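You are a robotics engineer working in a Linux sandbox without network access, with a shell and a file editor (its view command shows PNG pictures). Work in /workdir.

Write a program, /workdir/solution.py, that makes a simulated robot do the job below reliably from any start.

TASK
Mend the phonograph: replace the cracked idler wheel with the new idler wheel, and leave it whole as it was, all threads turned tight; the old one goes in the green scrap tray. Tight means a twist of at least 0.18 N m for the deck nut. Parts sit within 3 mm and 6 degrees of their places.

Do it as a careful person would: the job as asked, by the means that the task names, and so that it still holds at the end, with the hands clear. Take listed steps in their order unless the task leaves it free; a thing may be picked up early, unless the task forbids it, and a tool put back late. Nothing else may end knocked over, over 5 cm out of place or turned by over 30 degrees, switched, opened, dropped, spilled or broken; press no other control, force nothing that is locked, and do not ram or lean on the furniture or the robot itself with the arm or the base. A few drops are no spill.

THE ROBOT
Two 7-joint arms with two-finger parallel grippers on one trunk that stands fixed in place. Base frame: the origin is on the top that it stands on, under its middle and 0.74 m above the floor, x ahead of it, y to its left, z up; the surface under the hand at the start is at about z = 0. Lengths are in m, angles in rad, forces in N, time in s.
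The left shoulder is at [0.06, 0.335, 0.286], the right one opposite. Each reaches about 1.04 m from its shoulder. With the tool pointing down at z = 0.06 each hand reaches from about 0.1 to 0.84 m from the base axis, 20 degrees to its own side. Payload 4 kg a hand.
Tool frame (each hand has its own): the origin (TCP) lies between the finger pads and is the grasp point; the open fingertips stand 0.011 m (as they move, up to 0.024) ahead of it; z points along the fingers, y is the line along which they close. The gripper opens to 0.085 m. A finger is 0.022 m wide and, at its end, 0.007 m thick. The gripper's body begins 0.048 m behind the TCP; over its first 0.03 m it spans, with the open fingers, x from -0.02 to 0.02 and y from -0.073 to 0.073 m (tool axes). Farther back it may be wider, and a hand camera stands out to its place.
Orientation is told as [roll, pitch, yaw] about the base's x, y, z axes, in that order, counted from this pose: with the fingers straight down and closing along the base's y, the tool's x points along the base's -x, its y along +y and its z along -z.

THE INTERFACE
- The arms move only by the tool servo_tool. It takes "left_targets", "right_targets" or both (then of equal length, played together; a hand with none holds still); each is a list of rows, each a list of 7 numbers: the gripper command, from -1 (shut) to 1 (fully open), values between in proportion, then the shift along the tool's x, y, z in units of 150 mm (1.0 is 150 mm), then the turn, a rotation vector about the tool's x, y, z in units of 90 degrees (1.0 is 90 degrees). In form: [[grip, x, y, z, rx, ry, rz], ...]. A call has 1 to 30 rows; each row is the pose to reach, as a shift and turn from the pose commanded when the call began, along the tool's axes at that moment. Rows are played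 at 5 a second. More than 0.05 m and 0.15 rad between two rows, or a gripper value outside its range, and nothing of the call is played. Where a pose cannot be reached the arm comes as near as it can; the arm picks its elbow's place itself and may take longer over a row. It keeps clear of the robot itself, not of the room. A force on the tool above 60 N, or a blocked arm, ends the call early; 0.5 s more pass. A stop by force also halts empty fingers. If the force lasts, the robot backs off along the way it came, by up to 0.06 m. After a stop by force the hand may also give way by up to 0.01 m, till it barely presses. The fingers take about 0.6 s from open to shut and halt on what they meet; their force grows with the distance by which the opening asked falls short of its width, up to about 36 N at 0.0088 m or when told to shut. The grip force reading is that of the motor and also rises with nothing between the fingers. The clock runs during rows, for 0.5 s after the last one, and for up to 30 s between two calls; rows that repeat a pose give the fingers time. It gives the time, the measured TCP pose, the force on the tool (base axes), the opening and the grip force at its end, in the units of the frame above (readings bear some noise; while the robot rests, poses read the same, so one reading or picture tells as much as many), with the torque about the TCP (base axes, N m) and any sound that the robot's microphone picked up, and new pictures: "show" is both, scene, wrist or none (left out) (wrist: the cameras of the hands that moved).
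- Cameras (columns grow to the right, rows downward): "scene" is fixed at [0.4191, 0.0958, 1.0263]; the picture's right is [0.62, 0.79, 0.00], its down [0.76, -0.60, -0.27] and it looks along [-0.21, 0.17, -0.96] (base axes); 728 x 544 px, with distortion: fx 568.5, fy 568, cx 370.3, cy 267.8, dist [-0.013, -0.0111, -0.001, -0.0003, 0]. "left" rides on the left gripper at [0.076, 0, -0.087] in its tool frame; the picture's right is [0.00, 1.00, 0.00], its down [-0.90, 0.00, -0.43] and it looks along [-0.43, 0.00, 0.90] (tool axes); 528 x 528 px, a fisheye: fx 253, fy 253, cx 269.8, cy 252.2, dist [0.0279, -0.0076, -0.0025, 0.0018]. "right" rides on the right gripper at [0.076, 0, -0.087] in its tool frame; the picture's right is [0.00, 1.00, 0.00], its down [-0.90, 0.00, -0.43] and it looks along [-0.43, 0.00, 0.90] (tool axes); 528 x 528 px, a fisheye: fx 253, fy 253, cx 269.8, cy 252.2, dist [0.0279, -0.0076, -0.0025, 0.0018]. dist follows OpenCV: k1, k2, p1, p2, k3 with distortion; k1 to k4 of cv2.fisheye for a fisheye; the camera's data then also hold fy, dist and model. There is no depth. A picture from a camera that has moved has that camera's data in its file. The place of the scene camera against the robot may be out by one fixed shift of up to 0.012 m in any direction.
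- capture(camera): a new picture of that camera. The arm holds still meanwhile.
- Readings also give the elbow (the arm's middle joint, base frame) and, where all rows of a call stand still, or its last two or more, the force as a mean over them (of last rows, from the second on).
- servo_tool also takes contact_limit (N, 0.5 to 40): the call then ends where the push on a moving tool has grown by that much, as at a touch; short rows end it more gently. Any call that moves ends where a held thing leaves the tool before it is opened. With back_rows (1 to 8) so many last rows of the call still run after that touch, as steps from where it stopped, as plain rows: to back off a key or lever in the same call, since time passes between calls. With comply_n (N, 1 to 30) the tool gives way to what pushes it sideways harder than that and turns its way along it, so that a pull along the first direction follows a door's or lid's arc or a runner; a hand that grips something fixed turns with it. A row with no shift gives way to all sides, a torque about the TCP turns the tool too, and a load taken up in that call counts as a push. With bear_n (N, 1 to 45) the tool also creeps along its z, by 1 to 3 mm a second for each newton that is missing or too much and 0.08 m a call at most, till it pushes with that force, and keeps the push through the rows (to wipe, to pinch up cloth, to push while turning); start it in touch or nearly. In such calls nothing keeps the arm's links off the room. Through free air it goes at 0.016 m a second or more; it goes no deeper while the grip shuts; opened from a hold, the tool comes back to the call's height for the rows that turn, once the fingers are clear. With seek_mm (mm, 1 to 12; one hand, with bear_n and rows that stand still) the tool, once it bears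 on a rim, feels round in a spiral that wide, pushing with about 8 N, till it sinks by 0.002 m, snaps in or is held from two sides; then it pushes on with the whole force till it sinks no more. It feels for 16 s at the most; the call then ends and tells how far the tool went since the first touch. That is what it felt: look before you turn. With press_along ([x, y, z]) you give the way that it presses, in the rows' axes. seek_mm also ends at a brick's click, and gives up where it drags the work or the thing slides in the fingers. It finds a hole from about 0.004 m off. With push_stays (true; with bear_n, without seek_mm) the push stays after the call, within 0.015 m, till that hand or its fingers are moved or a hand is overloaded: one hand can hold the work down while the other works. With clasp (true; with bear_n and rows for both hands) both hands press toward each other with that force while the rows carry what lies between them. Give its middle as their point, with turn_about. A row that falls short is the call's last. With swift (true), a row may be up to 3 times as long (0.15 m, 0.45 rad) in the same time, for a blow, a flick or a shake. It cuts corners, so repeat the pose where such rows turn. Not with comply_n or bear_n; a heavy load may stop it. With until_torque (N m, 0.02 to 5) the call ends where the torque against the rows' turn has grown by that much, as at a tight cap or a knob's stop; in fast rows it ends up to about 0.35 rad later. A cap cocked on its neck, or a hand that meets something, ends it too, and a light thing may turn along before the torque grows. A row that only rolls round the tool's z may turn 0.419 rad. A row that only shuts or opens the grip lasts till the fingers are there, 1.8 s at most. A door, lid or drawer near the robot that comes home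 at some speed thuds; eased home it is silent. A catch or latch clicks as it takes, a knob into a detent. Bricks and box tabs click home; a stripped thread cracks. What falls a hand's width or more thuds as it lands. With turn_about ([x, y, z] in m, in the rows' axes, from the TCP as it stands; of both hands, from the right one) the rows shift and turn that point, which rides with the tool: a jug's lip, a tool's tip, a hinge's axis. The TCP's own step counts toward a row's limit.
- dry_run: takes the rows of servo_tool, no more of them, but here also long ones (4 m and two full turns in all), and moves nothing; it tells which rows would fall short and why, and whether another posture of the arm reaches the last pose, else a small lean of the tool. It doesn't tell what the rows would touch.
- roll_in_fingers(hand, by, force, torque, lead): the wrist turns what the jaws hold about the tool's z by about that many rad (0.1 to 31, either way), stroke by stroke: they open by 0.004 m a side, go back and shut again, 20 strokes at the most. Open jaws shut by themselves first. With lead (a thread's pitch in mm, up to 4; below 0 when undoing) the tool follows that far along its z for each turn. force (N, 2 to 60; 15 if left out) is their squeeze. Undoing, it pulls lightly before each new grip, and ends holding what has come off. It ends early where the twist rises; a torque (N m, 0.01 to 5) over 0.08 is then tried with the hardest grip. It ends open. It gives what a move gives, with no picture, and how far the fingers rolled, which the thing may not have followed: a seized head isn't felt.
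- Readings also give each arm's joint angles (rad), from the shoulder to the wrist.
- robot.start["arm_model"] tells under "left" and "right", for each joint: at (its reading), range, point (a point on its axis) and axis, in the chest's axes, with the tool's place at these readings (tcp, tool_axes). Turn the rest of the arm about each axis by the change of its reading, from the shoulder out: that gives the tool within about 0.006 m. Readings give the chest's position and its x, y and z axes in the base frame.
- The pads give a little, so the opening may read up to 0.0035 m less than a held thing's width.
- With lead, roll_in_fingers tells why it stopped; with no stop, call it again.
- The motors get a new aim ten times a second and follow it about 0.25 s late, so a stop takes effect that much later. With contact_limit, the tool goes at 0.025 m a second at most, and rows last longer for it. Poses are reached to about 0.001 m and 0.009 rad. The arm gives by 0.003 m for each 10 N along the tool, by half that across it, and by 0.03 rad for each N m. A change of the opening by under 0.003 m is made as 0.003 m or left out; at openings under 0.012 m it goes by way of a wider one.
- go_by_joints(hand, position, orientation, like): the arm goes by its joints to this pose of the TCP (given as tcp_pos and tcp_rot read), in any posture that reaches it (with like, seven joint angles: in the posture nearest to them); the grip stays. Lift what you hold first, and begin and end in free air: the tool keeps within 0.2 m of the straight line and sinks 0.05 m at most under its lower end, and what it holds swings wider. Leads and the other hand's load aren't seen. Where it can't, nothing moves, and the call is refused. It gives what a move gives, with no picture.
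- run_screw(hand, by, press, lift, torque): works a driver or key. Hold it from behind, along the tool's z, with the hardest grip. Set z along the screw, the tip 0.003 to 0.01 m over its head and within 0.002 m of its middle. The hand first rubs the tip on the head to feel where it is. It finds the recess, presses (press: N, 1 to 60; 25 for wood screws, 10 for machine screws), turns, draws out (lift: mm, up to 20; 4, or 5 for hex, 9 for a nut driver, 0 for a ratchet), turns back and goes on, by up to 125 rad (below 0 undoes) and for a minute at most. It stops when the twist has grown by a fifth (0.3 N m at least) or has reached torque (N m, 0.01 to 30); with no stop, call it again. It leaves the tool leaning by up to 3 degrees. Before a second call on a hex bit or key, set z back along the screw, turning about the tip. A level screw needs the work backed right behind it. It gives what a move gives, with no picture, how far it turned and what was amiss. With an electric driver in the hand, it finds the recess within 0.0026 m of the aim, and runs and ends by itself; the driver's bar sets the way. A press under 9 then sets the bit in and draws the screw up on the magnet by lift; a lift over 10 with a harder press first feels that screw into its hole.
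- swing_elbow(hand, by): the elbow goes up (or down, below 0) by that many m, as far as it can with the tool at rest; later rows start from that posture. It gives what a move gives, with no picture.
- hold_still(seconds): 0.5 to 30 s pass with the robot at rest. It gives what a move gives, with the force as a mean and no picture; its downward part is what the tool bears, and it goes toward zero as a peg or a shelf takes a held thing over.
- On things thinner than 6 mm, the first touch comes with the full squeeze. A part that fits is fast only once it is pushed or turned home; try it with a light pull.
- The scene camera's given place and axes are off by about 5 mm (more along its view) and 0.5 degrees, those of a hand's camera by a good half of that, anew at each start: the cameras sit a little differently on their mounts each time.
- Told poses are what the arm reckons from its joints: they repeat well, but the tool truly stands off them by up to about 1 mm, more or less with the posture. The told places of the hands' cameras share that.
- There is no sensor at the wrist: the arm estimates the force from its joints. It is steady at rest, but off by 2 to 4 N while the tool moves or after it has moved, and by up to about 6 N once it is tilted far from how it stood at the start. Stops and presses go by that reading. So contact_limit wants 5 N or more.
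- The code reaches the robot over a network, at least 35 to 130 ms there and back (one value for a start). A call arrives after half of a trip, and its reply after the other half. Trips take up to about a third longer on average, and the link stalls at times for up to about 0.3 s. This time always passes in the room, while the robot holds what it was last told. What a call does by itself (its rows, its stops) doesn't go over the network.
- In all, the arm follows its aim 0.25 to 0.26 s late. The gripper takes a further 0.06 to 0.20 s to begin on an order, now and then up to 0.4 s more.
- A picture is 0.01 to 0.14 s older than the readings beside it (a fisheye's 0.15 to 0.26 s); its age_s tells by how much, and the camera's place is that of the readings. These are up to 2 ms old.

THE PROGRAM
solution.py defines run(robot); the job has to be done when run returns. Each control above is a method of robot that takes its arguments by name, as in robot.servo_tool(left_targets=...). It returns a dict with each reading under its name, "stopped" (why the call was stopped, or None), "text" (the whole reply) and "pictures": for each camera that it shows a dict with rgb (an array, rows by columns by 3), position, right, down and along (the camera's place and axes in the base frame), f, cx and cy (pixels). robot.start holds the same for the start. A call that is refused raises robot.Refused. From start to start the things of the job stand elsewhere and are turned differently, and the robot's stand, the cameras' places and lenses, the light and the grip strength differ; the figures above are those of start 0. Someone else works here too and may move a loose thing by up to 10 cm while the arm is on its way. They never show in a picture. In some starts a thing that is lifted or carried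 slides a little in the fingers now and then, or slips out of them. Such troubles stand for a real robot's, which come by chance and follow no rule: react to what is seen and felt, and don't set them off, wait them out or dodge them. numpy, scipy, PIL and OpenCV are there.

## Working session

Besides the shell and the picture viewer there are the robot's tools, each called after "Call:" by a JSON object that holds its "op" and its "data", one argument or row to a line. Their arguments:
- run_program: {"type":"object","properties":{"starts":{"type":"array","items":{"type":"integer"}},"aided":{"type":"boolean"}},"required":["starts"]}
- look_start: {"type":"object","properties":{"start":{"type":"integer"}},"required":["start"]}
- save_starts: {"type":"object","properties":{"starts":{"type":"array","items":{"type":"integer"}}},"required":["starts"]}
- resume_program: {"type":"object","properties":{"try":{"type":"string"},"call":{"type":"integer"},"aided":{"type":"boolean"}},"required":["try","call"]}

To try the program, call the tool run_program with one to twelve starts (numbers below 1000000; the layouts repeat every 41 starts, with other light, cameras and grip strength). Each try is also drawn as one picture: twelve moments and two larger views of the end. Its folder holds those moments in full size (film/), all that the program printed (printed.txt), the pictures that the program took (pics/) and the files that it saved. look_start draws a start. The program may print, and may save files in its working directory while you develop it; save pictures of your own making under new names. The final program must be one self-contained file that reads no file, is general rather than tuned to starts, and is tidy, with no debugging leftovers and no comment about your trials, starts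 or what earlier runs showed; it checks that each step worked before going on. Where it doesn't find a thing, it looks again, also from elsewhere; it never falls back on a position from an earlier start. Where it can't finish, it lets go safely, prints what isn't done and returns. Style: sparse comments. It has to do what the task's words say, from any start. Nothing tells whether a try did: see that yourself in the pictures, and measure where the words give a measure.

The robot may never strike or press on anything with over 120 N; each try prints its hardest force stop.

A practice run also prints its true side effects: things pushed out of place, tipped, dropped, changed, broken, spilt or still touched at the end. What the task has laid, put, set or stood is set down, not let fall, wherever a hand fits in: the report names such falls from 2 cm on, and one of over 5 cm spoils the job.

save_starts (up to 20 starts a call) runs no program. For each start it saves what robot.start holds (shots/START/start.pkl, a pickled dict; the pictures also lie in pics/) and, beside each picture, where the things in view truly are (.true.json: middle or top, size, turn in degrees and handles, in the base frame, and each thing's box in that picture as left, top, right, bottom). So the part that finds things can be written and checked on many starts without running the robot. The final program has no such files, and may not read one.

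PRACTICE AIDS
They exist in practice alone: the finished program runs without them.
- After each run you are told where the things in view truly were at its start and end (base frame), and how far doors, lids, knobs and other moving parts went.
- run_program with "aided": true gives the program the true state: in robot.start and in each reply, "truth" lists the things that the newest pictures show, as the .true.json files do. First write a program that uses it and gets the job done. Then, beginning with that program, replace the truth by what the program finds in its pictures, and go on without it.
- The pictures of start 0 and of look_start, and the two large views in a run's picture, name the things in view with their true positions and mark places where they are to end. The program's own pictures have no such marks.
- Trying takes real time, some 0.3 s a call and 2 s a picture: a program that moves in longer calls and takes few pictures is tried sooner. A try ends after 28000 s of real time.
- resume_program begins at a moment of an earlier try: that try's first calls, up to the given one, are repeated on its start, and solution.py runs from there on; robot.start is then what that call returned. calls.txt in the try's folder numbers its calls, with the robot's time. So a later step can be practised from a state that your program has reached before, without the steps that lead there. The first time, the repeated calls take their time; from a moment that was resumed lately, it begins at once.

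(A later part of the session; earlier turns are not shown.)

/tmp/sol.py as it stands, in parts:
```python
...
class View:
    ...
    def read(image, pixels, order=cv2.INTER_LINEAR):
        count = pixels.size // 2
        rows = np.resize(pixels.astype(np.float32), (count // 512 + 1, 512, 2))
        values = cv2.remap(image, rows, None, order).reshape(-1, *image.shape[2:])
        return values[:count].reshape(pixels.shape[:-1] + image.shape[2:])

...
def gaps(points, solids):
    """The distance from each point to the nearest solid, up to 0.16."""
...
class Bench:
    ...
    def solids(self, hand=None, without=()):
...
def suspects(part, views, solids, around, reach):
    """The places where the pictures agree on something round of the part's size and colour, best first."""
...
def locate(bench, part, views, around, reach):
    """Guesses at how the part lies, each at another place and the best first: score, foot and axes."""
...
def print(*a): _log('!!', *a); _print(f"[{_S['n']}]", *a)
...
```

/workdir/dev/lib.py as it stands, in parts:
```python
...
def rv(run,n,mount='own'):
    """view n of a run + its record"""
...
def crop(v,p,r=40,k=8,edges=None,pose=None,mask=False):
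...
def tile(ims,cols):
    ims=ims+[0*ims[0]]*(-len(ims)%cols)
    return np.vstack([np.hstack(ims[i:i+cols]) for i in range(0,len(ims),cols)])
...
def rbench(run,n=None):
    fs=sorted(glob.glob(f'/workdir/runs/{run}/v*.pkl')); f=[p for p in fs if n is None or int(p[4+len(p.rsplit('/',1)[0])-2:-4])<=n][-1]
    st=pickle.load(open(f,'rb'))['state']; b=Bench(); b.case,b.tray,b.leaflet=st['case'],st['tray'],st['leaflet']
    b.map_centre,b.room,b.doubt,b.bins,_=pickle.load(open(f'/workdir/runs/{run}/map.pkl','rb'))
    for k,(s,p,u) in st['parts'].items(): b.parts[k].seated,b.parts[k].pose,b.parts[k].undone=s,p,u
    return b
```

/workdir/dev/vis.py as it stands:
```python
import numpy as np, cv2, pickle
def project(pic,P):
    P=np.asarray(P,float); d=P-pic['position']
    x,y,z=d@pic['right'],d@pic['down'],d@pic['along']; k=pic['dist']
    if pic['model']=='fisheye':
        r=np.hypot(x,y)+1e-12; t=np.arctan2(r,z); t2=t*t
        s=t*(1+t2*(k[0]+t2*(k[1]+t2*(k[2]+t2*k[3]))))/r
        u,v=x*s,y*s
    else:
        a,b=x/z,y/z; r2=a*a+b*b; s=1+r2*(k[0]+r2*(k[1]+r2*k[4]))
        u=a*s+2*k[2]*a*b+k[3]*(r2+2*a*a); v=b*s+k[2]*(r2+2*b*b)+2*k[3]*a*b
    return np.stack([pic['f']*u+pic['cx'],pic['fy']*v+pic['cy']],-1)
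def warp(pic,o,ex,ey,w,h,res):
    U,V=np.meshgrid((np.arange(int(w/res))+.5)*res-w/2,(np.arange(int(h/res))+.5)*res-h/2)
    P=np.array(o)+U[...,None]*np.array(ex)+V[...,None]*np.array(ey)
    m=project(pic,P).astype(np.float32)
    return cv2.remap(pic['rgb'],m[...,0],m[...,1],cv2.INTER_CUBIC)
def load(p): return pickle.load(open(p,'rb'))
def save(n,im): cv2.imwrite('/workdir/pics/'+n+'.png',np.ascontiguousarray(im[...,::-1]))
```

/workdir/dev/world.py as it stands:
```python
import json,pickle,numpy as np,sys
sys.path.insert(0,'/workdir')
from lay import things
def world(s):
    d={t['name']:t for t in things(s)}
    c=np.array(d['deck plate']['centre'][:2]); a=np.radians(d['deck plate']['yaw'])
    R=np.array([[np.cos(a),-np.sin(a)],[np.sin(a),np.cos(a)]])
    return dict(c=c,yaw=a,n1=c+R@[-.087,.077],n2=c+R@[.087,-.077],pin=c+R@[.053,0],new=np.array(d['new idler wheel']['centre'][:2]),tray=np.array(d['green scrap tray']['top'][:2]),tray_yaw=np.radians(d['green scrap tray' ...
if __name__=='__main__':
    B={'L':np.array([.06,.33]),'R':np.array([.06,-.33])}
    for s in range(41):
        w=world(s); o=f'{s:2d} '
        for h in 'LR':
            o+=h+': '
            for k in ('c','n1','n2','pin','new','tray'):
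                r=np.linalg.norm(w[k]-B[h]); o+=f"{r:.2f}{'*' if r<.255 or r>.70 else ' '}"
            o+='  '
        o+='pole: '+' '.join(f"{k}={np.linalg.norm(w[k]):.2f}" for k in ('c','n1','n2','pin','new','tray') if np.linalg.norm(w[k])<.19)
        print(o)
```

```bash
cd /workdir && cat > /tmp/t4.py <<'E'
exec(open('/workdir/dev/lib.py').read())
ims=[]
for run,ns,p,name in (('030_start124',[318, 320, 322, 324],[0.538,-0.417,0.012],'keeper cap'),('030_start117',[183, 185, 187, 189],[0.286,-0.116,0.008],'front nut')):
    b=rbench(run,ns[0]); part=b.parts[name]; part.seated,part.pose=False,None; vs=[rv(run,n) for n in ns]
    for v in vs: ims.append(crop(v,p,50,3))
    sol=b.solids(without=[part]); print('gap',gaps(np.array(p),sol),'leaflet',b.leaflet)
    s=list(islice(suspects(part,vs,sol,np.array(p),0.2),200)); print([(k,((q-p)*1e3).round()) for k,q in enumerate(s) if np.linalg.norm(q-p)<0.015])
    print([(round(g[0],1),g[1].round(3)) for g in locate(b,part,vs,np.array(p),0.02)])
save('t',tile(ims,4))
E
python /tmp/t4.py 2>/dev/null
```

```text
gap 0.008 leaflet [-0.02 -0.54  0.    2.18]
[(8, array([ 1.,  1., -2.])), (198, array([ 4., 10.,  4.]))]
[(np.float64(0.4), array([ 0.53, -0.42,  0.01]))]
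gap -0.004668696857109399 leaflet [ 0.41 -0.19  0.   -2.9 ]
[(0, array([ 1.,  4., 11.])), (83, array([ 4., 13., -4.])), (124, array([-8., 10., -4.]))]
[(np.float64(0.1), array([ 0.28, -0.11,  0.01])), (np.float64(-0.0), array([ 0.3 , -0.12,  0.04])), (np.float64(-0.0), array([ 0.28, -0.13,  0.03])), (np.float64(-0.0), array([ 0.29, -0.14,  0.1 ]))]
```

View /workdir/pics/t.png

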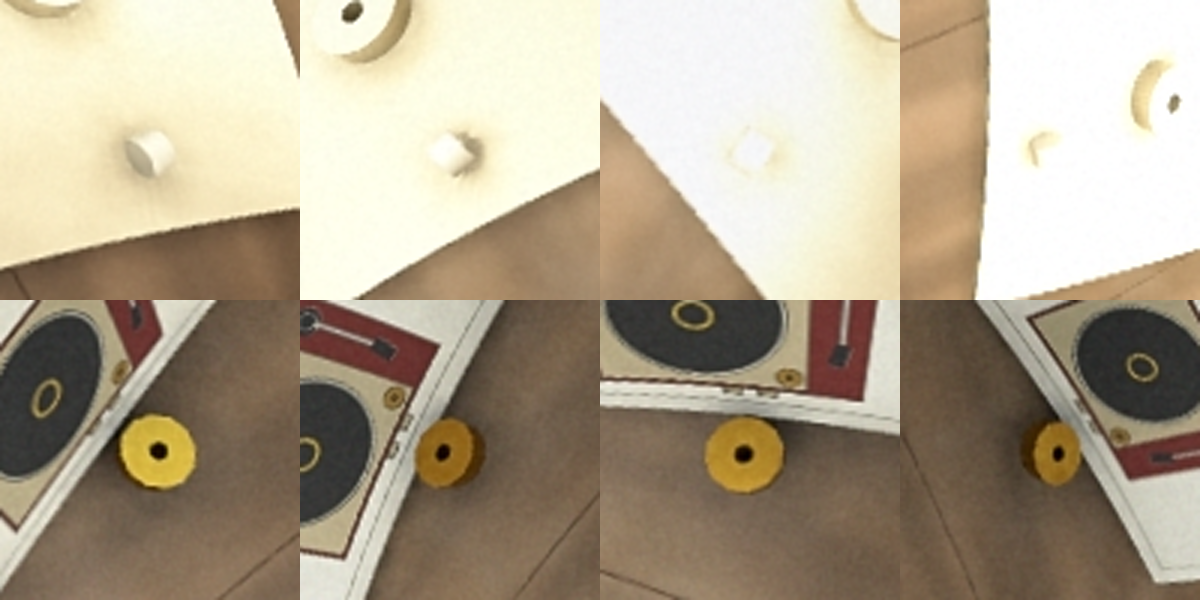

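```bash
cd /workdir; wc -l src/*; cat dev/mk.sh; cat dev/ed.py; cat src/a_head.py src/b_arm.py
```

```text
    63 src/a_head.py
    57 src/b_arm.py
   270 src/c_vision.py
   157 src/d_things.py
   221 src/e_bench.py
   254 src/f_plan.py
   141 src/g_motion.py
    76 src/h_find.py
   244 src/h_lost.py
   590 src/i_job.py
  2073 total
#!/bin/bash
# mk.sh dev|final [extra]
cd /workdir; cat src/[a-z]_*.py > /tmp/sol.py
if [ "$1" = dev ]; then cat dev/wrap.py >> /tmp/sol.py; fi
if [ -n "$2" ]; then cat $2 >> /tmp/sol.py; fi
python -m py_compile /tmp/sol.py && cp /tmp/sol.py solution.py && wc -l solution.py
def rep(f,a,b,n=1):
    p='/workdir/src/'+f+'.py' if '/' not in f else f; s=open(p).read()
    assert s.count(a)==n,(f,s.count(a),a)
    open(p,'w').write(s.replace(a,b))
"""Replaces the idler wheel of a phonograph: strips it, swaps the wheel and builds it up again."""
from contextlib import contextmanager, nullcontext, suppress
from dataclasses import dataclass, field, replace
from functools import cache
from itertools import islice, product

import cv2
import numpy as np
from scipy import ndimage
from scipy.optimize import least_squares
from scipy.spatial.transform import Rotation

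UP = np.array([0.0, 0.0, 1.0])
FLIP = np.diag([-1.0, 1.0, -1.0])
HANDS = ("left", "right")
OTHER = {"left": "right", "right": "left"}


class Trouble(Exception):
    """A step that cannot be done."""


class Mishap(Trouble):
    """A step that went wrong and is worth another try."""


def wrap(angle):
    return (angle + np.pi) % (2 * np.pi) - np.pi


def ramp(value, low, high):
    return np.clip((value - low) / (high - low), 0, 1)


def turn(axis, angle):
    angle = np.asarray(angle, float)
    c, s = np.cos(angle), np.sin(angle)
    i, j = (axis + 1) % 3, (axis + 2) % 3
    m = np.zeros(angle.shape + (3, 3))
    m[..., axis, axis] = 1
    m[..., i, i], m[..., i, j], m[..., j, i], m[..., j, j] = c, -s, s, c
    return m


def carry(pose, points):
    """Takes points from the frame of a pose [x, y, z, yaw] to the base frame."""
    return pose[:3] + np.asarray(points, float) @ turn(2, pose[3]).T


def lattice(*axes):
    return np.stack(np.meshgrid(*axes, indexing="ij"), -1).reshape(-1, len(axes))


def hoop(radius, z, count=12):
    angle = np.arange(count) * 2 * np.pi / count
    return np.stack([radius * np.cos(angle), radius * np.sin(angle), np.full(count, z)], 1)


def frame(half_x, half_y, z, count=5):
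    share = np.linspace(-0.85, 0.85, count)
    return np.vstack([lattice(share * half_x, [-half_y, half_y], [z]), lattice([-half_x, half_x], share * half_y, [z])])


# ---------------------------------------------------------------- arm and hand

SHOULDER = {"left": np.array([0.06, 0.33, 0.286]), "right": np.array([0.06, -0.33, 0.286])}
UPPER_ARM, FOREARM, WRIST = 0.4208, 0.3143, 0.3095
JOINT_SIGN = {"left": np.array([-1, 1, 1, 1, 1, 1, 1]), "right": np.array([1, 1, -1, 1, -1, 1, -1])}
FULL_OPENING = 0.085
CAMERA_PLACE = np.array([0.076, 0.0, -0.087])


def forward(hand, joints):
    """TCP, tool axes, elbow and wrist for these joint angles."""
    q = np.asarray(joints, float) * JOINT_SIGN[hand]
    r = turn(2, q[..., 0]) @ turn(1, q[..., 1])
    elbow = SHOULDER[hand] + UPPER_ARM * r[..., 2]
    r = r @ turn(2, q[..., 2]) @ turn(1, q[..., 3])
    wrist = elbow + FOREARM * r[..., 2]
    r = r @ turn(2, q[..., 4]) @ turn(1, q[..., 5]) @ turn(2, q[..., 6] + np.pi)
    return wrist + WRIST * r[..., 2], r, elbow, wrist


def inverse(hand, pos, rot):
    """Joint angles of the posture with the highest elbow."""
    d = pos - WRIST * rot[..., 2] - SHOULDER[hand]
    span = np.linalg.norm(d, axis=-1)
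    azimuth = np.arctan2(d[..., 1], d[..., 0])
    bend = np.arccos(np.clip((span**2 - UPPER_ARM**2 - FOREARM**2) / (2 * UPPER_ARM * FOREARM), -1, 1))
    lift = np.arccos(d[..., 2] / span) - np.arctan2(FOREARM * np.sin(bend), UPPER_ARM + FOREARM * np.cos(bend))
    m = np.swapaxes(turn(2, azimuth) @ turn(1, lift + bend), -1, -2) @ rot @ turn(2, np.pi)
    q5 = np.arctan2(m[..., 1, 2], m[..., 0, 2])
    q6 = np.arccos(np.clip(m[..., 2, 2], -1, 1))
    m = np.swapaxes(turn(2, q5) @ turn(1, q6), -1, -2) @ m
    q7 = np.arctan2(m[..., 1, 0], m[..., 0, 0])
    return np.stack([azimuth, lift, 0 * lift, bend, q5, q6, q7], -1) * JOINT_SIGN[hand]


def arm_spine(hand, joints):
    """Points along the arm from its foot to the gripper's body."""
    pos, rot, elbow, wrist = forward(hand, joints)
    bends = [SHOULDER[hand] * [1, 1, 0.18], SHOULDER[hand], elbow, wrist, pos - 0.08 * rot[:, 2]]
    return np.vstack([np.linspace(a, b, 8) for a, b in zip(bends, bends[1:])])


def tool_axes(yaw, lean):
    """Fingers down, turned about the vertical by yaw and leant about their closing line."""
    return turn(2, yaw) @ FLIP @ turn(1, lean)


def ready_pose(hand):
    side = np.sign(SHOULDER[hand][1])
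    return np.array([0.36, 0.24 * side, 0.47]), tool_axes(-side * np.pi / 2, 0.0)


def fingertip(opening):
    """How far the fingertips stand ahead of the TCP."""
    return np.sqrt(0.0571**2 - (opening / 2 - 0.005) ** 2) - 0.0325
```

```bash
cd /workdir; cat src/e_bench.py src/f_plan.py
```

```text
# ---------------------------------------------------------------- room to move
# A solid is a box (middle, axes, half sides) whose plan is rounded outward by a radius.

CARRY_HEIGHT = 0.122
LOOK_HEIGHT = 0.05
PADS = 24
MAP_STEP, MAP_CELLS = 0.01, 60


def block(pose, x, y, z, radius=0.0):
    low, high = np.transpose([x, y, z])
    return carry(pose, (low + high) / 2), turn(2, pose[3]), (high - low) / 2, radius


def post(pose, centre, radius, top):
    return block(pose, [centre[0]] * 2, [centre[1]] * 2, (0, top), radius)


def part_solids(part, pose):
    x, y = part.half
    return [block(pose, (-x, x), (-y, y), (0, part.slab), part.radius), post(pose, (0, 0), part.width / 2, part.height)]


def fallen_solids(part, foot, rot):
    pieces = [((0, 0), *drum) for drum in part.shape.drums] + [(part.half, 0, 0, part.slab)] * part.is_plate
    return [(foot + (low + high) / 2 * rot[:, 2], rot, np.array([*half, (high - low) / 2]), radius)
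            for half, radius, low, high in pieces]


ROBOT_SOLIDS = [
    post(ORIGIN, (0, 0), 0.055, 0.06),
    block(ORIGIN, (-0.1, 0.076), (-0.027, 0.027), (0.06, 0.103), 0.003),
    (np.array([-0.11, 0, 0.5]), turn(1, -0.264), np.array([0, 0, 0.42]), 0.03),
    *(post(ORIGIN, SHOULDER[hand], 0.06, 0.33) for hand in HANDS),
]


def gaps(points, solids):
    """The distance from each point to the nearest solid, up to 0.16."""
    flat = points.reshape(-1, 3)
    low, high = flat.min(0, initial=np.inf), flat.max(0, initial=-np.inf)
    nearest = np.full(len(flat), 0.16)
    for middle, axes, half, radius in solids:
        extent = abs(axes) @ half + radius + 0.16
        if np.any(middle + extent < low) or np.any(middle - extent > high):
            continue
        x, y, z = (abs((flat - middle) @ axes) - half).T
        plan = np.hypot(np.maximum(x, 0), np.maximum(y, 0)) + np.minimum(np.maximum(x, y), 0) - radius
        distance = np.hypot(np.maximum(plan, 0), np.maximum(z, 0)) + np.minimum(np.maximum(plan, z), 0)
        nearest = np.minimum(nearest, distance)
    return nearest.reshape(points.shape[:-1])


def hand_balls(opening):
    """Balls (x, y, z, radius) in the tool's frame that cover the hand; the first PADS are the finger pads."""
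    tip, y = fingertip(opening), opening / 2
    pad = lattice([-0.007, 0, 0.007], [y + 0.004], tip - np.array([0.004, 0.012, 0.02, 0.028]), [0.004])
    finger = np.vstack([
        lattice([-0.006, 0.006], [y + 0.008], [tip - 0.035], [0.008]),
        lattice([-0.006, 0.006], [y + 0.016], [tip - 0.043], [0.009]),
        lattice([-0.007, 0.007], [y + 0.023], [tip - 0.053], [0.011]),
        lattice([-0.006, 0.006], [y / 2 + 0.038], [tip - 0.072], [0.014]),
        [[0, y / 2 + 0.018, -0.04, 0.012], [0, 0.054, -0.07, 0.018], [0, 0.054, -0.09, 0.018], [0.056, 0.028, -0.145, 0.022]],
    ])
    body = [[0, 0, -0.08, 0.036], [-0.03, 0, -0.095, 0.025], [0.05, 0, -0.11, 0.02], [0.082, 0, -0.1, 0.023],
            *([0, 0, z, 0.046] for z in np.linspace(-0.115, -WRIST, 6))]
    return np.vstack([pad, pad * [1, -1, 1, 1], finger, finger * [1, -1, 1, 1], body])


def arm_solids(hand, joints, opening):
    pos, rot, _, _ = forward(hand, joints)
    balls = [(pos + rot @ ball[:3], ball[3]) for ball in hand_balls(opening)[PADS:]]
    balls += [(centre, 0.055) for centre in arm_spine(hand, joints)[8:-2]]
    return [(centre, np.eye(3), radius * UP, radius) for centre, radius in balls]


def strain(joints):
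    """A cost for a posture: small where it is easy, infinite where it is out of reach."""
    azimuth, _, _, bend, roll, pitch, twist = np.moveaxis(abs(joints), -1, 0)
    able = (azimuth < 2.4) & (bend > 0.33) & (bend < 2.46) & (roll < 2.0) & (pitch > 0.15) & (pitch < 1.97) & (twist < 2.45)
    cost = 0.15 * twist**2 + 2 * ramp(twist, 1.8, 2.45) + ramp(bend, 0.7, 0.33) + ramp(bend, 2.3, 2.46)
    return np.where(able, cost, np.inf)


def bearing(hand, pos):
    d = np.asarray(pos)[..., :2] - SHOULDER[hand][:2]
    return np.arctan2(d[..., 1], d[..., 0]), np.linalg.norm(d, axis=-1)


def yaw_for(hand, pos, twist):
    """The tool's yaw at which the last joint stands at this twist from its middle."""
    return bearing(hand, pos)[0] - np.pi - twist


def twist_for(hand, pos, yaw):
    return wrap(yaw_for(hand, pos, yaw))


def grasp_pose(part, foot, yaw, lean):
    """The tool's place and axes when it holds the part whose foot is here."""
    rot = tool_axes(yaw, lean)
    aside = 0.012 * np.sin(lean)
    height = part.hold + 0.004 * np.cos(lean) + (0.011 - abs(aside)) * abs(np.sin(lean))
    pinch = foot[..., :3] + np.multiply.outer(height, UP)
    return pinch + np.asarray(aside)[..., None] * rot[..., 0] - (fingertip(part.width) - 0.004) * rot[..., 2], rot


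class Bench:
    """What is known of the table and the things on it."""

    def __init__(self):
        self.parts = make_parts()
        self.case = self.tray = self.leaflet = None
        self.bins = []
        self.map_centre = self.room = self.doubt = None

    def seat_of(self, part):
        return np.array([*carry(self.case, part.seat), self.case[3]])

    def pose_of(self, part):
        return self.seat_of(part) + [0, 0, min(part.undone, THREAD), 0] if part.seated else part.pose

    def case_edges(self):
        deck, platter = self.parts["deck plate"], self.parts["platter"]
        shown = [CASE_OUTSIDE] if deck.seated else [CASE_OUTSIDE, CASE_INSIDE]
        for part in self.parts.values():
            covered = part.seat[2] < deck.seat[2] and deck.seated or part.fastening == "thread" and not platter.seated
            if part.seated and not covered:
                shown.append(part.seated_edges + [*part.seat[:2], 0, 0, part.seat[2], part.seat[2], 0, 0, 0])
        return np.vstack(shown)

    def solids(self, hand=None, without=()):
        found = ROBOT_SOLIDS + self.bins + [post(ORIGIN, SHOULDER[other], 0.075, 0.8) for other in HANDS if hand and other != hand]
        case = self.case
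        if case is not None:
            found += [block(case, x, y, (0, top)) for x, y, top in [
                ((-0.11, 0.16), (-0.1, 0.1), CASE_FLOOR), ((-0.11, -0.098), (-0.1, 0.1), 0.055), ((0.098, 0.16), (-0.1, 0.1), 0.055),
                ((-0.11, 0.16), (-0.1, -0.088), 0.055), ((-0.11, 0.16), (0.088, 0.1), 0.055), ((0.02, 0.07), (-0.113, -0.1), 0.04),
                ((0.123, 0.148), (-0.055, 0.04), 0.096), ((0.12, 0.15), (0.04, 0.11), 0.106)]]
            found += [post(case, (0, 0), 0.028, 0.04), post(case, (0, 0), 0.0035, 0.1055), post(case, (0.081, 0), 0.004, 0.04)]
            found += [post(case, stud, radius, top) for stud in STUDS for radius, top in ((0.003, 0.071), (0.007, 0.055))]
            left_out = [part.name for part in without if part]
            for name, part in self.parts.items():
                if name not in left_out and part.lie:
                    found += fallen_solids(part, *part.lie)
                elif name not in left_out and self.pose_of(part) is not None:
                    found += part_solids(part, self.pose_of(part))
        if self.tray is not None:
            found.append(block(self.tray, (-0.05, 0.05), (-0.05, 0.05), (0, TRAY_FLOOR)))
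            for side in (-0.047, 0.047):
                found += [block(self.tray, (-0.05, 0.05), (side, side), (0, 0.022), 0.003),
                          block(self.tray, (side, side), (-0.05, 0.05), (0, 0.022), 0.003)]
        if self.leaflet is not None:
            page = turn(2, self.leaflet[3]) @ turn(0, -np.arctan2(0.16, 0.265))
            found += [(carry(self.leaflet, [0, -0.0165, 0.1325]), page, np.array([0.21, 0.001, 0.168]), 0.014),
                      block(self.leaflet, (-0.21, 0.21), (0.0, 0.1), (0, 0.15), 0.014)]
        return found

    def look_up(self, chart, points):
        cells = (points[..., :2] - self.map_centre) / MAP_STEP + MAP_CELLS
        return ndimage.map_coordinates(chart, np.moveaxis(cells, -1, 0), order=1)

    def off_the_table(self, views, points):
        """Whether the points lie past the table's front edge or far off, where the walls look like its top."""
        yaws, depths = self.case[3] + np.radians(np.arange(-44, 45)), np.arange(-0.56, -0.08, 0.005)
        strip = lattice(depths, np.linspace(-0.45, 0.45, 31), [0.0])[:, [1, 0, 2]]
        profile = top_view(views, "wood", self.case[:3] + strip @ np.swapaxes(turn(2, yaws), 1, 2), 0.5)
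        profile = profile.reshape(len(yaws), len(depths), -1).mean(2)
        steps = profile[:, 4:] - profile[:, :-4] + 0.2 * (profile[:, 3:-1] - profile[:, 1:-3])
        i, j = np.unravel_index(np.argmax(steps), steps.shape)
        offsets = points - self.case[:3]
        past = (offsets @ turn(2, yaws[i])[:, 1] < depths[j + 2]) & (steps[i, j] > 0.35)
        return past | (offsets @ turn(2, self.case[3])[:, 1] > 0.32) | (np.linalg.norm(offsets, axis=-1) > 0.57)

    def chart(self, views):
        """Maps the bins, how far each place lies inside the table's rim, and where its wood did not show."""
        self.map_centre = self.case[:2].copy()
        grid = floor_grid(self.map_centre, 2 * MAP_CELLS, MAP_STEP / 2)
        surely = np.max([top_view([view], "table", grid, 0.0) for view in views], 0)
        bare = cv2.medianBlur(surely * top_view(views, "wood", grid, 0.0), 5)[::2, ::2] > 0.4
        bare[gaps(grid[::2, ::2] + 0.01 * UP, self.solids()) < 0.05] = True
        bare[self.off_the_table(views, grid[::2, ::2])] = False
        top = np.zeros(bare.shape, np.uint8)
        cv2.fillConvexPoly(top, cv2.convexHull(np.argwhere(ndimage.binary_opening(bare, iterations=4).T).astype(np.int32)), 1)
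        self.room = ndimage.distance_transform_edt(np.pad(top, 1))[1:-1, 1:-1] * MAP_STEP
        self.doubt = ndimage.gaussian_filter(1.0 - bare, 4)
        self.bins = []
        for tone in ("blue", "yellow"):
            seen = np.minimum(*(top_view(views, tone, grid + z * UP, 0.0) for z in (0.0, 0.06))) > 0.5
            labels, count = ndimage.label(ndimage.binary_opening(seen, iterations=3))
            for label in range(1, count + 1):
                (x, y), size, angle = cv2.minAreaRect(grid[labels == label][:, :2].astype(np.float32))
                if min(size) > 0.05:
                    self.bins.append((np.array([x, y, 0.07]), turn(2, np.radians(angle)), np.array([*size, 0.14]) / 2, 0.03))
        self.bins += self.walls()

    def walls(self):
        """Four solids that stand for whatever lies beyond the table's top and the arms' own room."""
        top, yaw = floor_grid(self.map_centre, MAP_CELLS, MAP_STEP)[self.room > 0], self.case[3]
        if self.leaflet is not None:
            yaw = self.leaflet[3]
            top = top[(top - self.leaflet[:3]) @ turn(2, yaw)[:, 1] < 0.06]
        free = np.vstack([top, *(pos + hoop(0.16, 0.0) for hand in HANDS for pos in (SHOULDER[hand], ready_pose(hand)[0]))])
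        return [block(np.array([0, 0, 0, way]), np.max(free @ turn(2, way)[:, 0]) + np.array([0.05, 0.6]), (-1.5, 1.5), (0, 1.5))
                for way in yaw + np.arange(4) * np.pi / 2]


def clearance(hand, pos, rot, opening, solids, load=None):
    """For each pose: the posture's cost, and the room round the pads and round the rest of the arm and its load."""
    joints = inverse(hand, pos, rot)
    _, _, elbow, wrist = forward(hand, joints)
    balls = hand_balls(opening)
    if load is not None:
        balls = np.vstack([balls, np.c_[load, np.zeros(len(load))]])
    points = pos[..., None, :] + balls[:, :3] @ np.swapaxes(rot, -1, -2)
    links = [wrist + share * (elbow - wrist) for share in (0.25, 0.5, 0.75, 1.0)]
    points = np.concatenate([points, np.stack(links, -2)], -2)
    room = np.minimum(gaps(points, solids), points[..., 2] + 0.002) - np.r_[balls[:, 3], [0.055] * len(links)]
    return strain(joints), room[..., :PADS].min(-1), room[..., PADS:].min(-1)


# ---------------------------------------------------------------- choosing grips, places and ways

LEANS = np.radians([0, -4, 4, -8, 8, -13, 13, -18, 18, -24, 24, -30, 30, -36, 36, -42, 42])
STROKE_STEP = np.pi / 16
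BRACE_SPOTS = np.vstack([lattice([-0.06, -0.03, 0.0, 0.025], [-0.064, 0.064], [CASE_FLOOR]),
                         lattice([-0.066], [-0.03, 0.0, 0.03], [CASE_FLOOR]), lattice([0.11, 0.13], [-0.074], [0.055])])
BRACE_RUN = 0.1


@dataclass
class Plan:
    hand: str
    lean: float
    turn: float             # the tool's yaw less the part's
    target: np.ndarray      # the part's pose when it has been moved
    goal: str
    brace: tuple = None     # the other hand's pose, if it has to hold the case down
    pinch: tuple = None     # for a fallen part: a copy of it with this grip's measures, the tool's pose, its foot and its outline


def lift_cost(hand, part, pos, rot, level, solids, opening=None):
    """What it costs to hold a part that lies at this level with this pose of the tool, and to lift it straight up."""
    lift = np.maximum(CARRY_HEIGHT - level, 0.03)
    cost = np.zeros(pos.shape[:-1])
    for share in (0.0, 0.25, 0.55, 1.0):
        posture, pads, body = clearance(hand, pos + np.multiply.outer(share * lift, UP), rot, opening or part.opening, solids)
        cost = np.maximum(cost, np.where((pads > 0) & (body > 0.003), posture + 1.5 * ramp(body, 0.016, 0.003), np.inf))
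    for failed_hand, failed_pos, failed_rot in part.failed:
        alike = (np.linalg.norm((pos - failed_pos)[..., :2], axis=-1) < 0.02) & (np.sum(rot * failed_rot, (-1, -2)) > 2.85)
        cost += 4.0 * alike * (failed_hand == hand)
    return cost


def grip_cost(hand, part, foot, yaw, lean, solids, opening=None):
    return lift_cost(hand, part, *grasp_pose(part, foot, yaw, lean), foot[..., 2], solids, opening)


def stroke_range(bench, hand, nut, lean):
    """The yaws between which the hand can turn this nut, and what that costs."""
    seat = bench.seat_of(nut)
    yaws = yaw_for(hand, seat, np.arange(10, -11, -1) * STROKE_STEP)
    costs = grip_cost(hand, nut, seat, yaws, lean + 0 * yaws, bench.solids(hand, [nut]), nut.width + 0.009)
    best = None, None, np.inf
    for steps in (16, 12, 8, 4):
        for first in range(len(yaws) - steps):
            span = costs[first:first + steps + 1]
            cost = (span.max() + span.mean()) / 2 + 16 / steps - 1
            if cost < best[2]:
                best = yaws[first], yaws[first + steps], cost
    return best


def site_costs(bench, hand, part, pose, at_seat, without=()):
    """The cost of each lean and each turn of the grip for the part at this pose."""
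    lean, grip_turn = np.meshgrid(LEANS, part.grip_turns, indexing="ij")
    cost = abs(lean) * (14 if at_seat else 7)
    if at_seat and part.fastening == "thread":
        return cost + [[stroke_range(bench, hand, part, angle)[2]] for angle in LEANS]
    if part.seated and part.fastening == "snap":
        cost += 8 * ramp(bearing(hand, pose)[1], 0.5, 0.68)  # an outstretched arm pulls weakly
    return cost + grip_cost(hand, part, pose, pose[3] + grip_turn, lean, bench.solids(hand, [part, *without]))


def find_berth(bench, part, hand, lean, grip_turn, twist, taker=None, margin=0.025):
    """A free place on the table where this grip can set the part down; taker is a hand and lean that must reach it too."""
    solids = bench.solids(hand, [part])
    taken = solids + [solid for other in bench.parts.values() if other.name != part.name and other.berth is not None
                      for solid in part_solids(other, other.berth)]
    taken.append(block(bench.tray, (-0.05, 0.05), (-0.05, 0.05), (0, 0.022)))
    spots = floor_grid(bench.case, 36, 0.015).reshape(-1, 3)
    size = max(part.radius, min(part.half))
    room = bench.look_up(bench.room, spots) - size
    gap = np.minimum(gaps(spots + 0.004 * UP, taken), gaps(spots + 0.07 * UP, taken)) - size
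    cost = 3 * np.linalg.norm(spots - bench.case[:3], axis=1) + 1.5 * ramp(room, 0.08, 0.02) + ramp(gap, 0.07, 0.03)
    cost += 5 * bench.look_up(bench.doubt, spots) + 2 * ramp(spots[:, 0], 0.15, 0.0)
    for user in [hand] + ([taker[0]] if taker else []):
        radius = bearing(user, spots)[1]
        cost += np.where(radius < 0.8, 12 * np.maximum(abs(radius - 0.45) - 0.1, 0), np.inf)
    cost[(room < margin) | (gap < margin)] = np.inf
    order = np.argsort(cost)[:min(np.isfinite(cost).sum(), 240)]
    twists = np.arange(-8, 9) * 0.25
    for first in range(0, len(order), 16):
        chosen = order[first:first + 16]
        feet = np.repeat(spots[chosen, None], len(twists), 1)
        yaws = yaw_for(hand, feet, twists)
        total = cost[chosen, None] + 0.3 * abs(twists - twist) + grip_cost(hand, part, feet, yaws, lean + 0 * yaws, solids)
        outline = feet[..., None, :] + part.outline() @ np.swapaxes(turn(2, yaws - grip_turn), -1, -2)
        spare = np.min([gaps(outline + z * UP, taken).min(-1) for z in (0.004, 0.07, CARRY_HEIGHT)], 0)
        total += ramp(spare, 0.06, 0.025)
        total[np.minimum(spare, bench.look_up(bench.room, outline).min(-1) + 0.005) < margin] = np.inf
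        if taker and np.isfinite(total.min()):
            other_yaws = yaw_for(taker[0], feet, twists)
            total += grip_cost(taker[0], part, feet, other_yaws, taker[1] + 0 * yaws, bench.solids(taker[0], [part])).min(1)[:, None]
        i, j = np.unravel_index(np.argmin(total), total.shape)
        if np.isfinite(total[i, j]):
            return np.array([*feet[i, j], yaws[i, j] - grip_turn])
    return None


def goal_pose(bench, part, goal):
    return bench.seat_of(part) if goal == "seat" else bench.tray + [0, 0, TRAY_FLOOR, 0]


def plan_to_table(bench, part, start, taker=None):
    """The cheapest of these grips for which the table has a place."""
    pose = bench.pose_of(part)
    ways = [(hand, lean, costs) for hand, table in zip(HANDS, start) for lean, costs in zip(LEANS, table) if np.isfinite(costs.min())]
    ways.sort(key=lambda way: way[2].min())
    for margin, (hand, lean, costs) in product((0.025, 0.012), ways[:10]):
        grip_turn = part.grip_turns[np.argmin(costs)]
        twist = 0.0 if part.screwed_on else twist_for(hand, pose, pose[3] + grip_turn)
        berth = find_berth(bench, part, hand, lean, grip_turn, twist, taker, margin)
        if berth is not None:
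            return Plan(hand, lean, grip_turn, berth, "table")
    return None


def plan_to_goal(bench, part, goal, start, end):
    """The cheapest move to the seat or the tray; by way of the table if that is much easier."""
    turning = np.full((part.sides,) * 2, np.inf if part.is_plate else 2.0 * ("wheel" not in part.name))
    np.fill_diagonal(turning, 0)
    direct = start[..., None] + end[..., None, :] + turning
    plan = None
    if np.isfinite(end.min()) and direct.min() > start.min() + end.min() + 3.5:
        h, lean, _ = np.unravel_index(np.argmin(end), end.shape)
        plan = plan_to_table(bench, part, start, (HANDS[h], LEANS[lean]))
    if plan is None and np.isfinite(direct.min()):
        h, lean, i, j = np.unravel_index(np.argmin(direct), direct.shape)
        turns = part.grip_turns
        plan = Plan(HANDS[h], LEANS[lean], turns[i], goal_pose(bench, part, goal) + [0, 0, 0, turns[j] - turns[i]], goal)
    return plan


def passable(bench, part, plan, without):
    """Whether the hand has a way to the part, and on from there to its target."""
    pose, hand = bench.pose_of(part), plan.hand
    first, last = pose[3] + plan.turn, plan.target[3] + plan.turn
    if part.fastening == "thread" and (part.seated or plan.goal == "seat"):
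        yaw = stroke_range(bench, hand, part, plan.lean)[1]
        first, last = (yaw, last) if part.seated else (first, yaw)
    pos, rot = grasp_pose(part, pose, first, plan.lean)
    if part.lifts_case:
        plan.brace = find_brace(bench, OTHER[hand], arm_solids(hand, inverse(hand, pos, rot), part.opening))
        if plan.brace is None:
            return False
    return has_way(hand, part, (pos, rot), grasp_pose(part, plan.target, last, plan.lean), bench.solids(hand, [part, *without]),
                   (carry(pose, part.outline()) - pos) @ rot)


def has_way(hand, part, start, end, solids, load):
    start, end = ((pos + LOOK_HEIGHT * UP, rot) for pos, rot in (start, end))
    return (route(hand, ready_pose(hand), start, part.opening, solids) is not None
            and route(hand, start, end, part.width, solids, load) is not None)


def choose(bench, part, goal, active, without=()):
    """Plans a move of the upright part to its seat, the tray or the table; None if there is no such move."""
    pose = bench.pose_of(part)
    start = np.array([site_costs(bench, hand, part, pose, part.seated, without) + 1.2 * (hand != active) for hand in HANDS])
    end = None
    if goal != "table":
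        end = np.array([site_costs(bench, hand, part, goal_pose(bench, part, goal), goal == "seat") for hand in HANDS])
    for _ in range(16):
        plan = plan_to_table(bench, part, start) if end is None else plan_to_goal(bench, part, goal, start, end)
        if plan is None or passable(bench, part, plan, without):
            return plan
        costs = start[HANDS.index(plan.hand)]
        costs += 0.3 + 0.7 * (LEANS == plan.lean)[:, None] + 1.0 * (abs(wrap(part.grip_turns - plan.turn)) < 0.6)
        costs[LEANS == plan.lean, part.grip_turns == plan.turn] = np.inf
    return None


def find_brace(bench, hand, other_arm):
    """A pose from which the shut fingers, going straight ahead, come to bear on the phonograph; clear of the other arm."""
    platter = bench.parts["platter"]
    spots = hoop(0.066, platter.seat[2] + platter.slab, 16) if platter.seated else BRACE_SPOTS
    index, twist, lean = lattice(range(len(spots)), np.arange(-7, 8) * 0.33, LEANS[5:]).T
    rot = tool_axes(yaw_for(hand, bench.case, twist), lean)
    pos = carry(bench.case, spots[index.astype(int)]) + np.multiply.outer(0.011 * abs(np.sin(lean)) + 0.009, UP)
    pos -= fingertip(0.0) * rot[..., 2]
    solids, cost = bench.solids(hand), 1.5 * abs(lean)
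    for back, (near, least) in product(np.linspace(0, BRACE_RUN, 4), ((solids, 0.004), (other_arm, 0.015))):
        posture, pads, body = clearance(hand, pos - back * rot[..., 2], rot, 0.0, near)
        cost += np.where(np.minimum(pads, body) > least, posture / 8 + ramp(body, 3 * least, least), np.inf)
        pos, rot, cost = (values[np.isfinite(cost)] for values in (pos, rot, cost))
        if len(cost) == 0:
            return None
    for i in np.argsort(cost)[:24:3]:
        pose = pos[i] - BRACE_RUN * rot[i, :, 2], rot[i]
        if route(hand, ready_pose(hand), pose, 0.0, solids + other_arm) is not None:
            return pose
    return None


def vantage(bench, hand, spot, height, twist, aside=0.0):
    """A clear pose from which the hand's camera looks down on the spot, or on it from this far aside, if there is one."""
    pos = floor_grid(spot, 14, 0.02).reshape(-1, 3) + height * UP
    rot = tool_axes(yaw_for(hand, pos, twist), 0.0)
    posture, pads, body = clearance(hand, pos, rot, FULL_OPENING, bench.solids(hand))
    miss = np.linalg.norm((pos + rot @ [0.02, aside, 0] - spot[:3])[:, :2], axis=1)
    cost = np.where(np.minimum(pads, body) > 0.03, posture + 12 * miss, np.inf)
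    if bench.room is not None:
        cost[bench.look_up(bench.room, pos) < 0.05] = np.inf
    if bench.leaflet is not None:
        cost[((pos - bench.leaflet[:3]) @ turn(2, bench.leaflet[3]))[:, 1] > 0] = np.inf
    best = np.argmin(cost)
    return (pos[best], rot[best]) if np.isfinite(cost[best]) else None


def stance(rot):
    """The yaw and the lean of a tool whose fingers close along a level line."""
    yaw = np.arctan2(-rot[0, 1], rot[1, 1])
    m = FLIP @ turn(2, -yaw) @ rot
    return yaw, np.arctan2(m[0, 2], m[2, 2])


def route(hand, start, end, opening, solids, load=None):
    """Poses that lead up, across and down from one pose to another, round the arm's own foot and clear of the solids."""
    first, last = (np.array([*bearing(hand, pos), twist_for(hand, pos, stance(rot)[0]), stance(rot)[1]]) for pos, rot in (start, end))
    lowest = CARRY_HEIGHT + max(fingertip(opening), 0 if load is None else -np.min(load @ start[1][2]))
    share = np.linspace(0, 1, 101)
    arch = np.sin(np.pi * share)
    paces = share, ramp(share, 0.5, 1), ramp(share, 0, 0.5)
    best, best_merit = None, -np.inf
    for extra, pace, bulge, upright in product((0, 0.04, 0.1, 0.17), paces, (0, 0.5, 1), (0, 1) if load is None else (0,)):
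        if best_merit > 0.012 - 0.05 * extra:
            break
        azimuth, radius, twist, lean = (first + np.c_[share, share, pace, pace] * (last - first)).T
        radius = radius + bulge * arch**0.6 * (0.42 - radius)
        heights = np.linspace(*(max(pos[2], lowest + extra) for pos, _ in (start, end)), len(share))
        pos = np.c_[SHOULDER[hand][:2] + radius[:, None] * np.c_[np.cos(azimuth), np.sin(azimuth)], heights]
        rot = tool_axes(azimuth - np.pi - twist, lean * (1 - upright * arch))
        posture, pads, body = clearance(hand, pos[::2], rot[::2], opening, solids, load)
        room = np.minimum(pads, body)
        merit = np.min(room + np.maximum(0.016 - room[[0, -1]].min(), 0)) - 0.05 * extra
        if np.isfinite(posture[2:-2]).all() and room.min() > min(0.002, *(room[[0, -1]] - 0.001)) and merit > best_merit:
            best, best_merit = (pos, rot), merit
    if best is None:
        return None
    pos, rot = best
    turns = Rotation.from_matrix(np.swapaxes(rot[:-1], 1, 2) @ rot[1:]).magnitude()
    effort = np.r_[0, np.cumsum(np.maximum(np.linalg.norm(np.diff(pos, axis=0), axis=1) / 0.035, turns / 0.115))]
    picks = np.searchsorted(effort, np.linspace(0, effort[-1], int(effort[-1]) + 2)[1:] - 1e-9)
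    corners = [start, (pos[0], rot[0]), *((pos[i], rot[i]) for i in picks), (pos[-1], rot[-1]), end]
    return [pose for here, there in zip(corners, corners[1:]) for pose in line(here, there)]


def line(start, end, step=0.045, turn_step=0.14):
    spin = Rotation.from_matrix(start[1].T @ end[1]).as_rotvec()
    count = int(np.ceil(max(np.linalg.norm(end[0] - start[0]) / step, np.linalg.norm(spin) / turn_step) - 1e-6))
    return [(start[0] + share * (end[0] - start[0]), start[1] @ Rotation.from_rotvec(share * spin).as_matrix())
            for share in np.arange(1, count + 1) / max(count, 1)]
```

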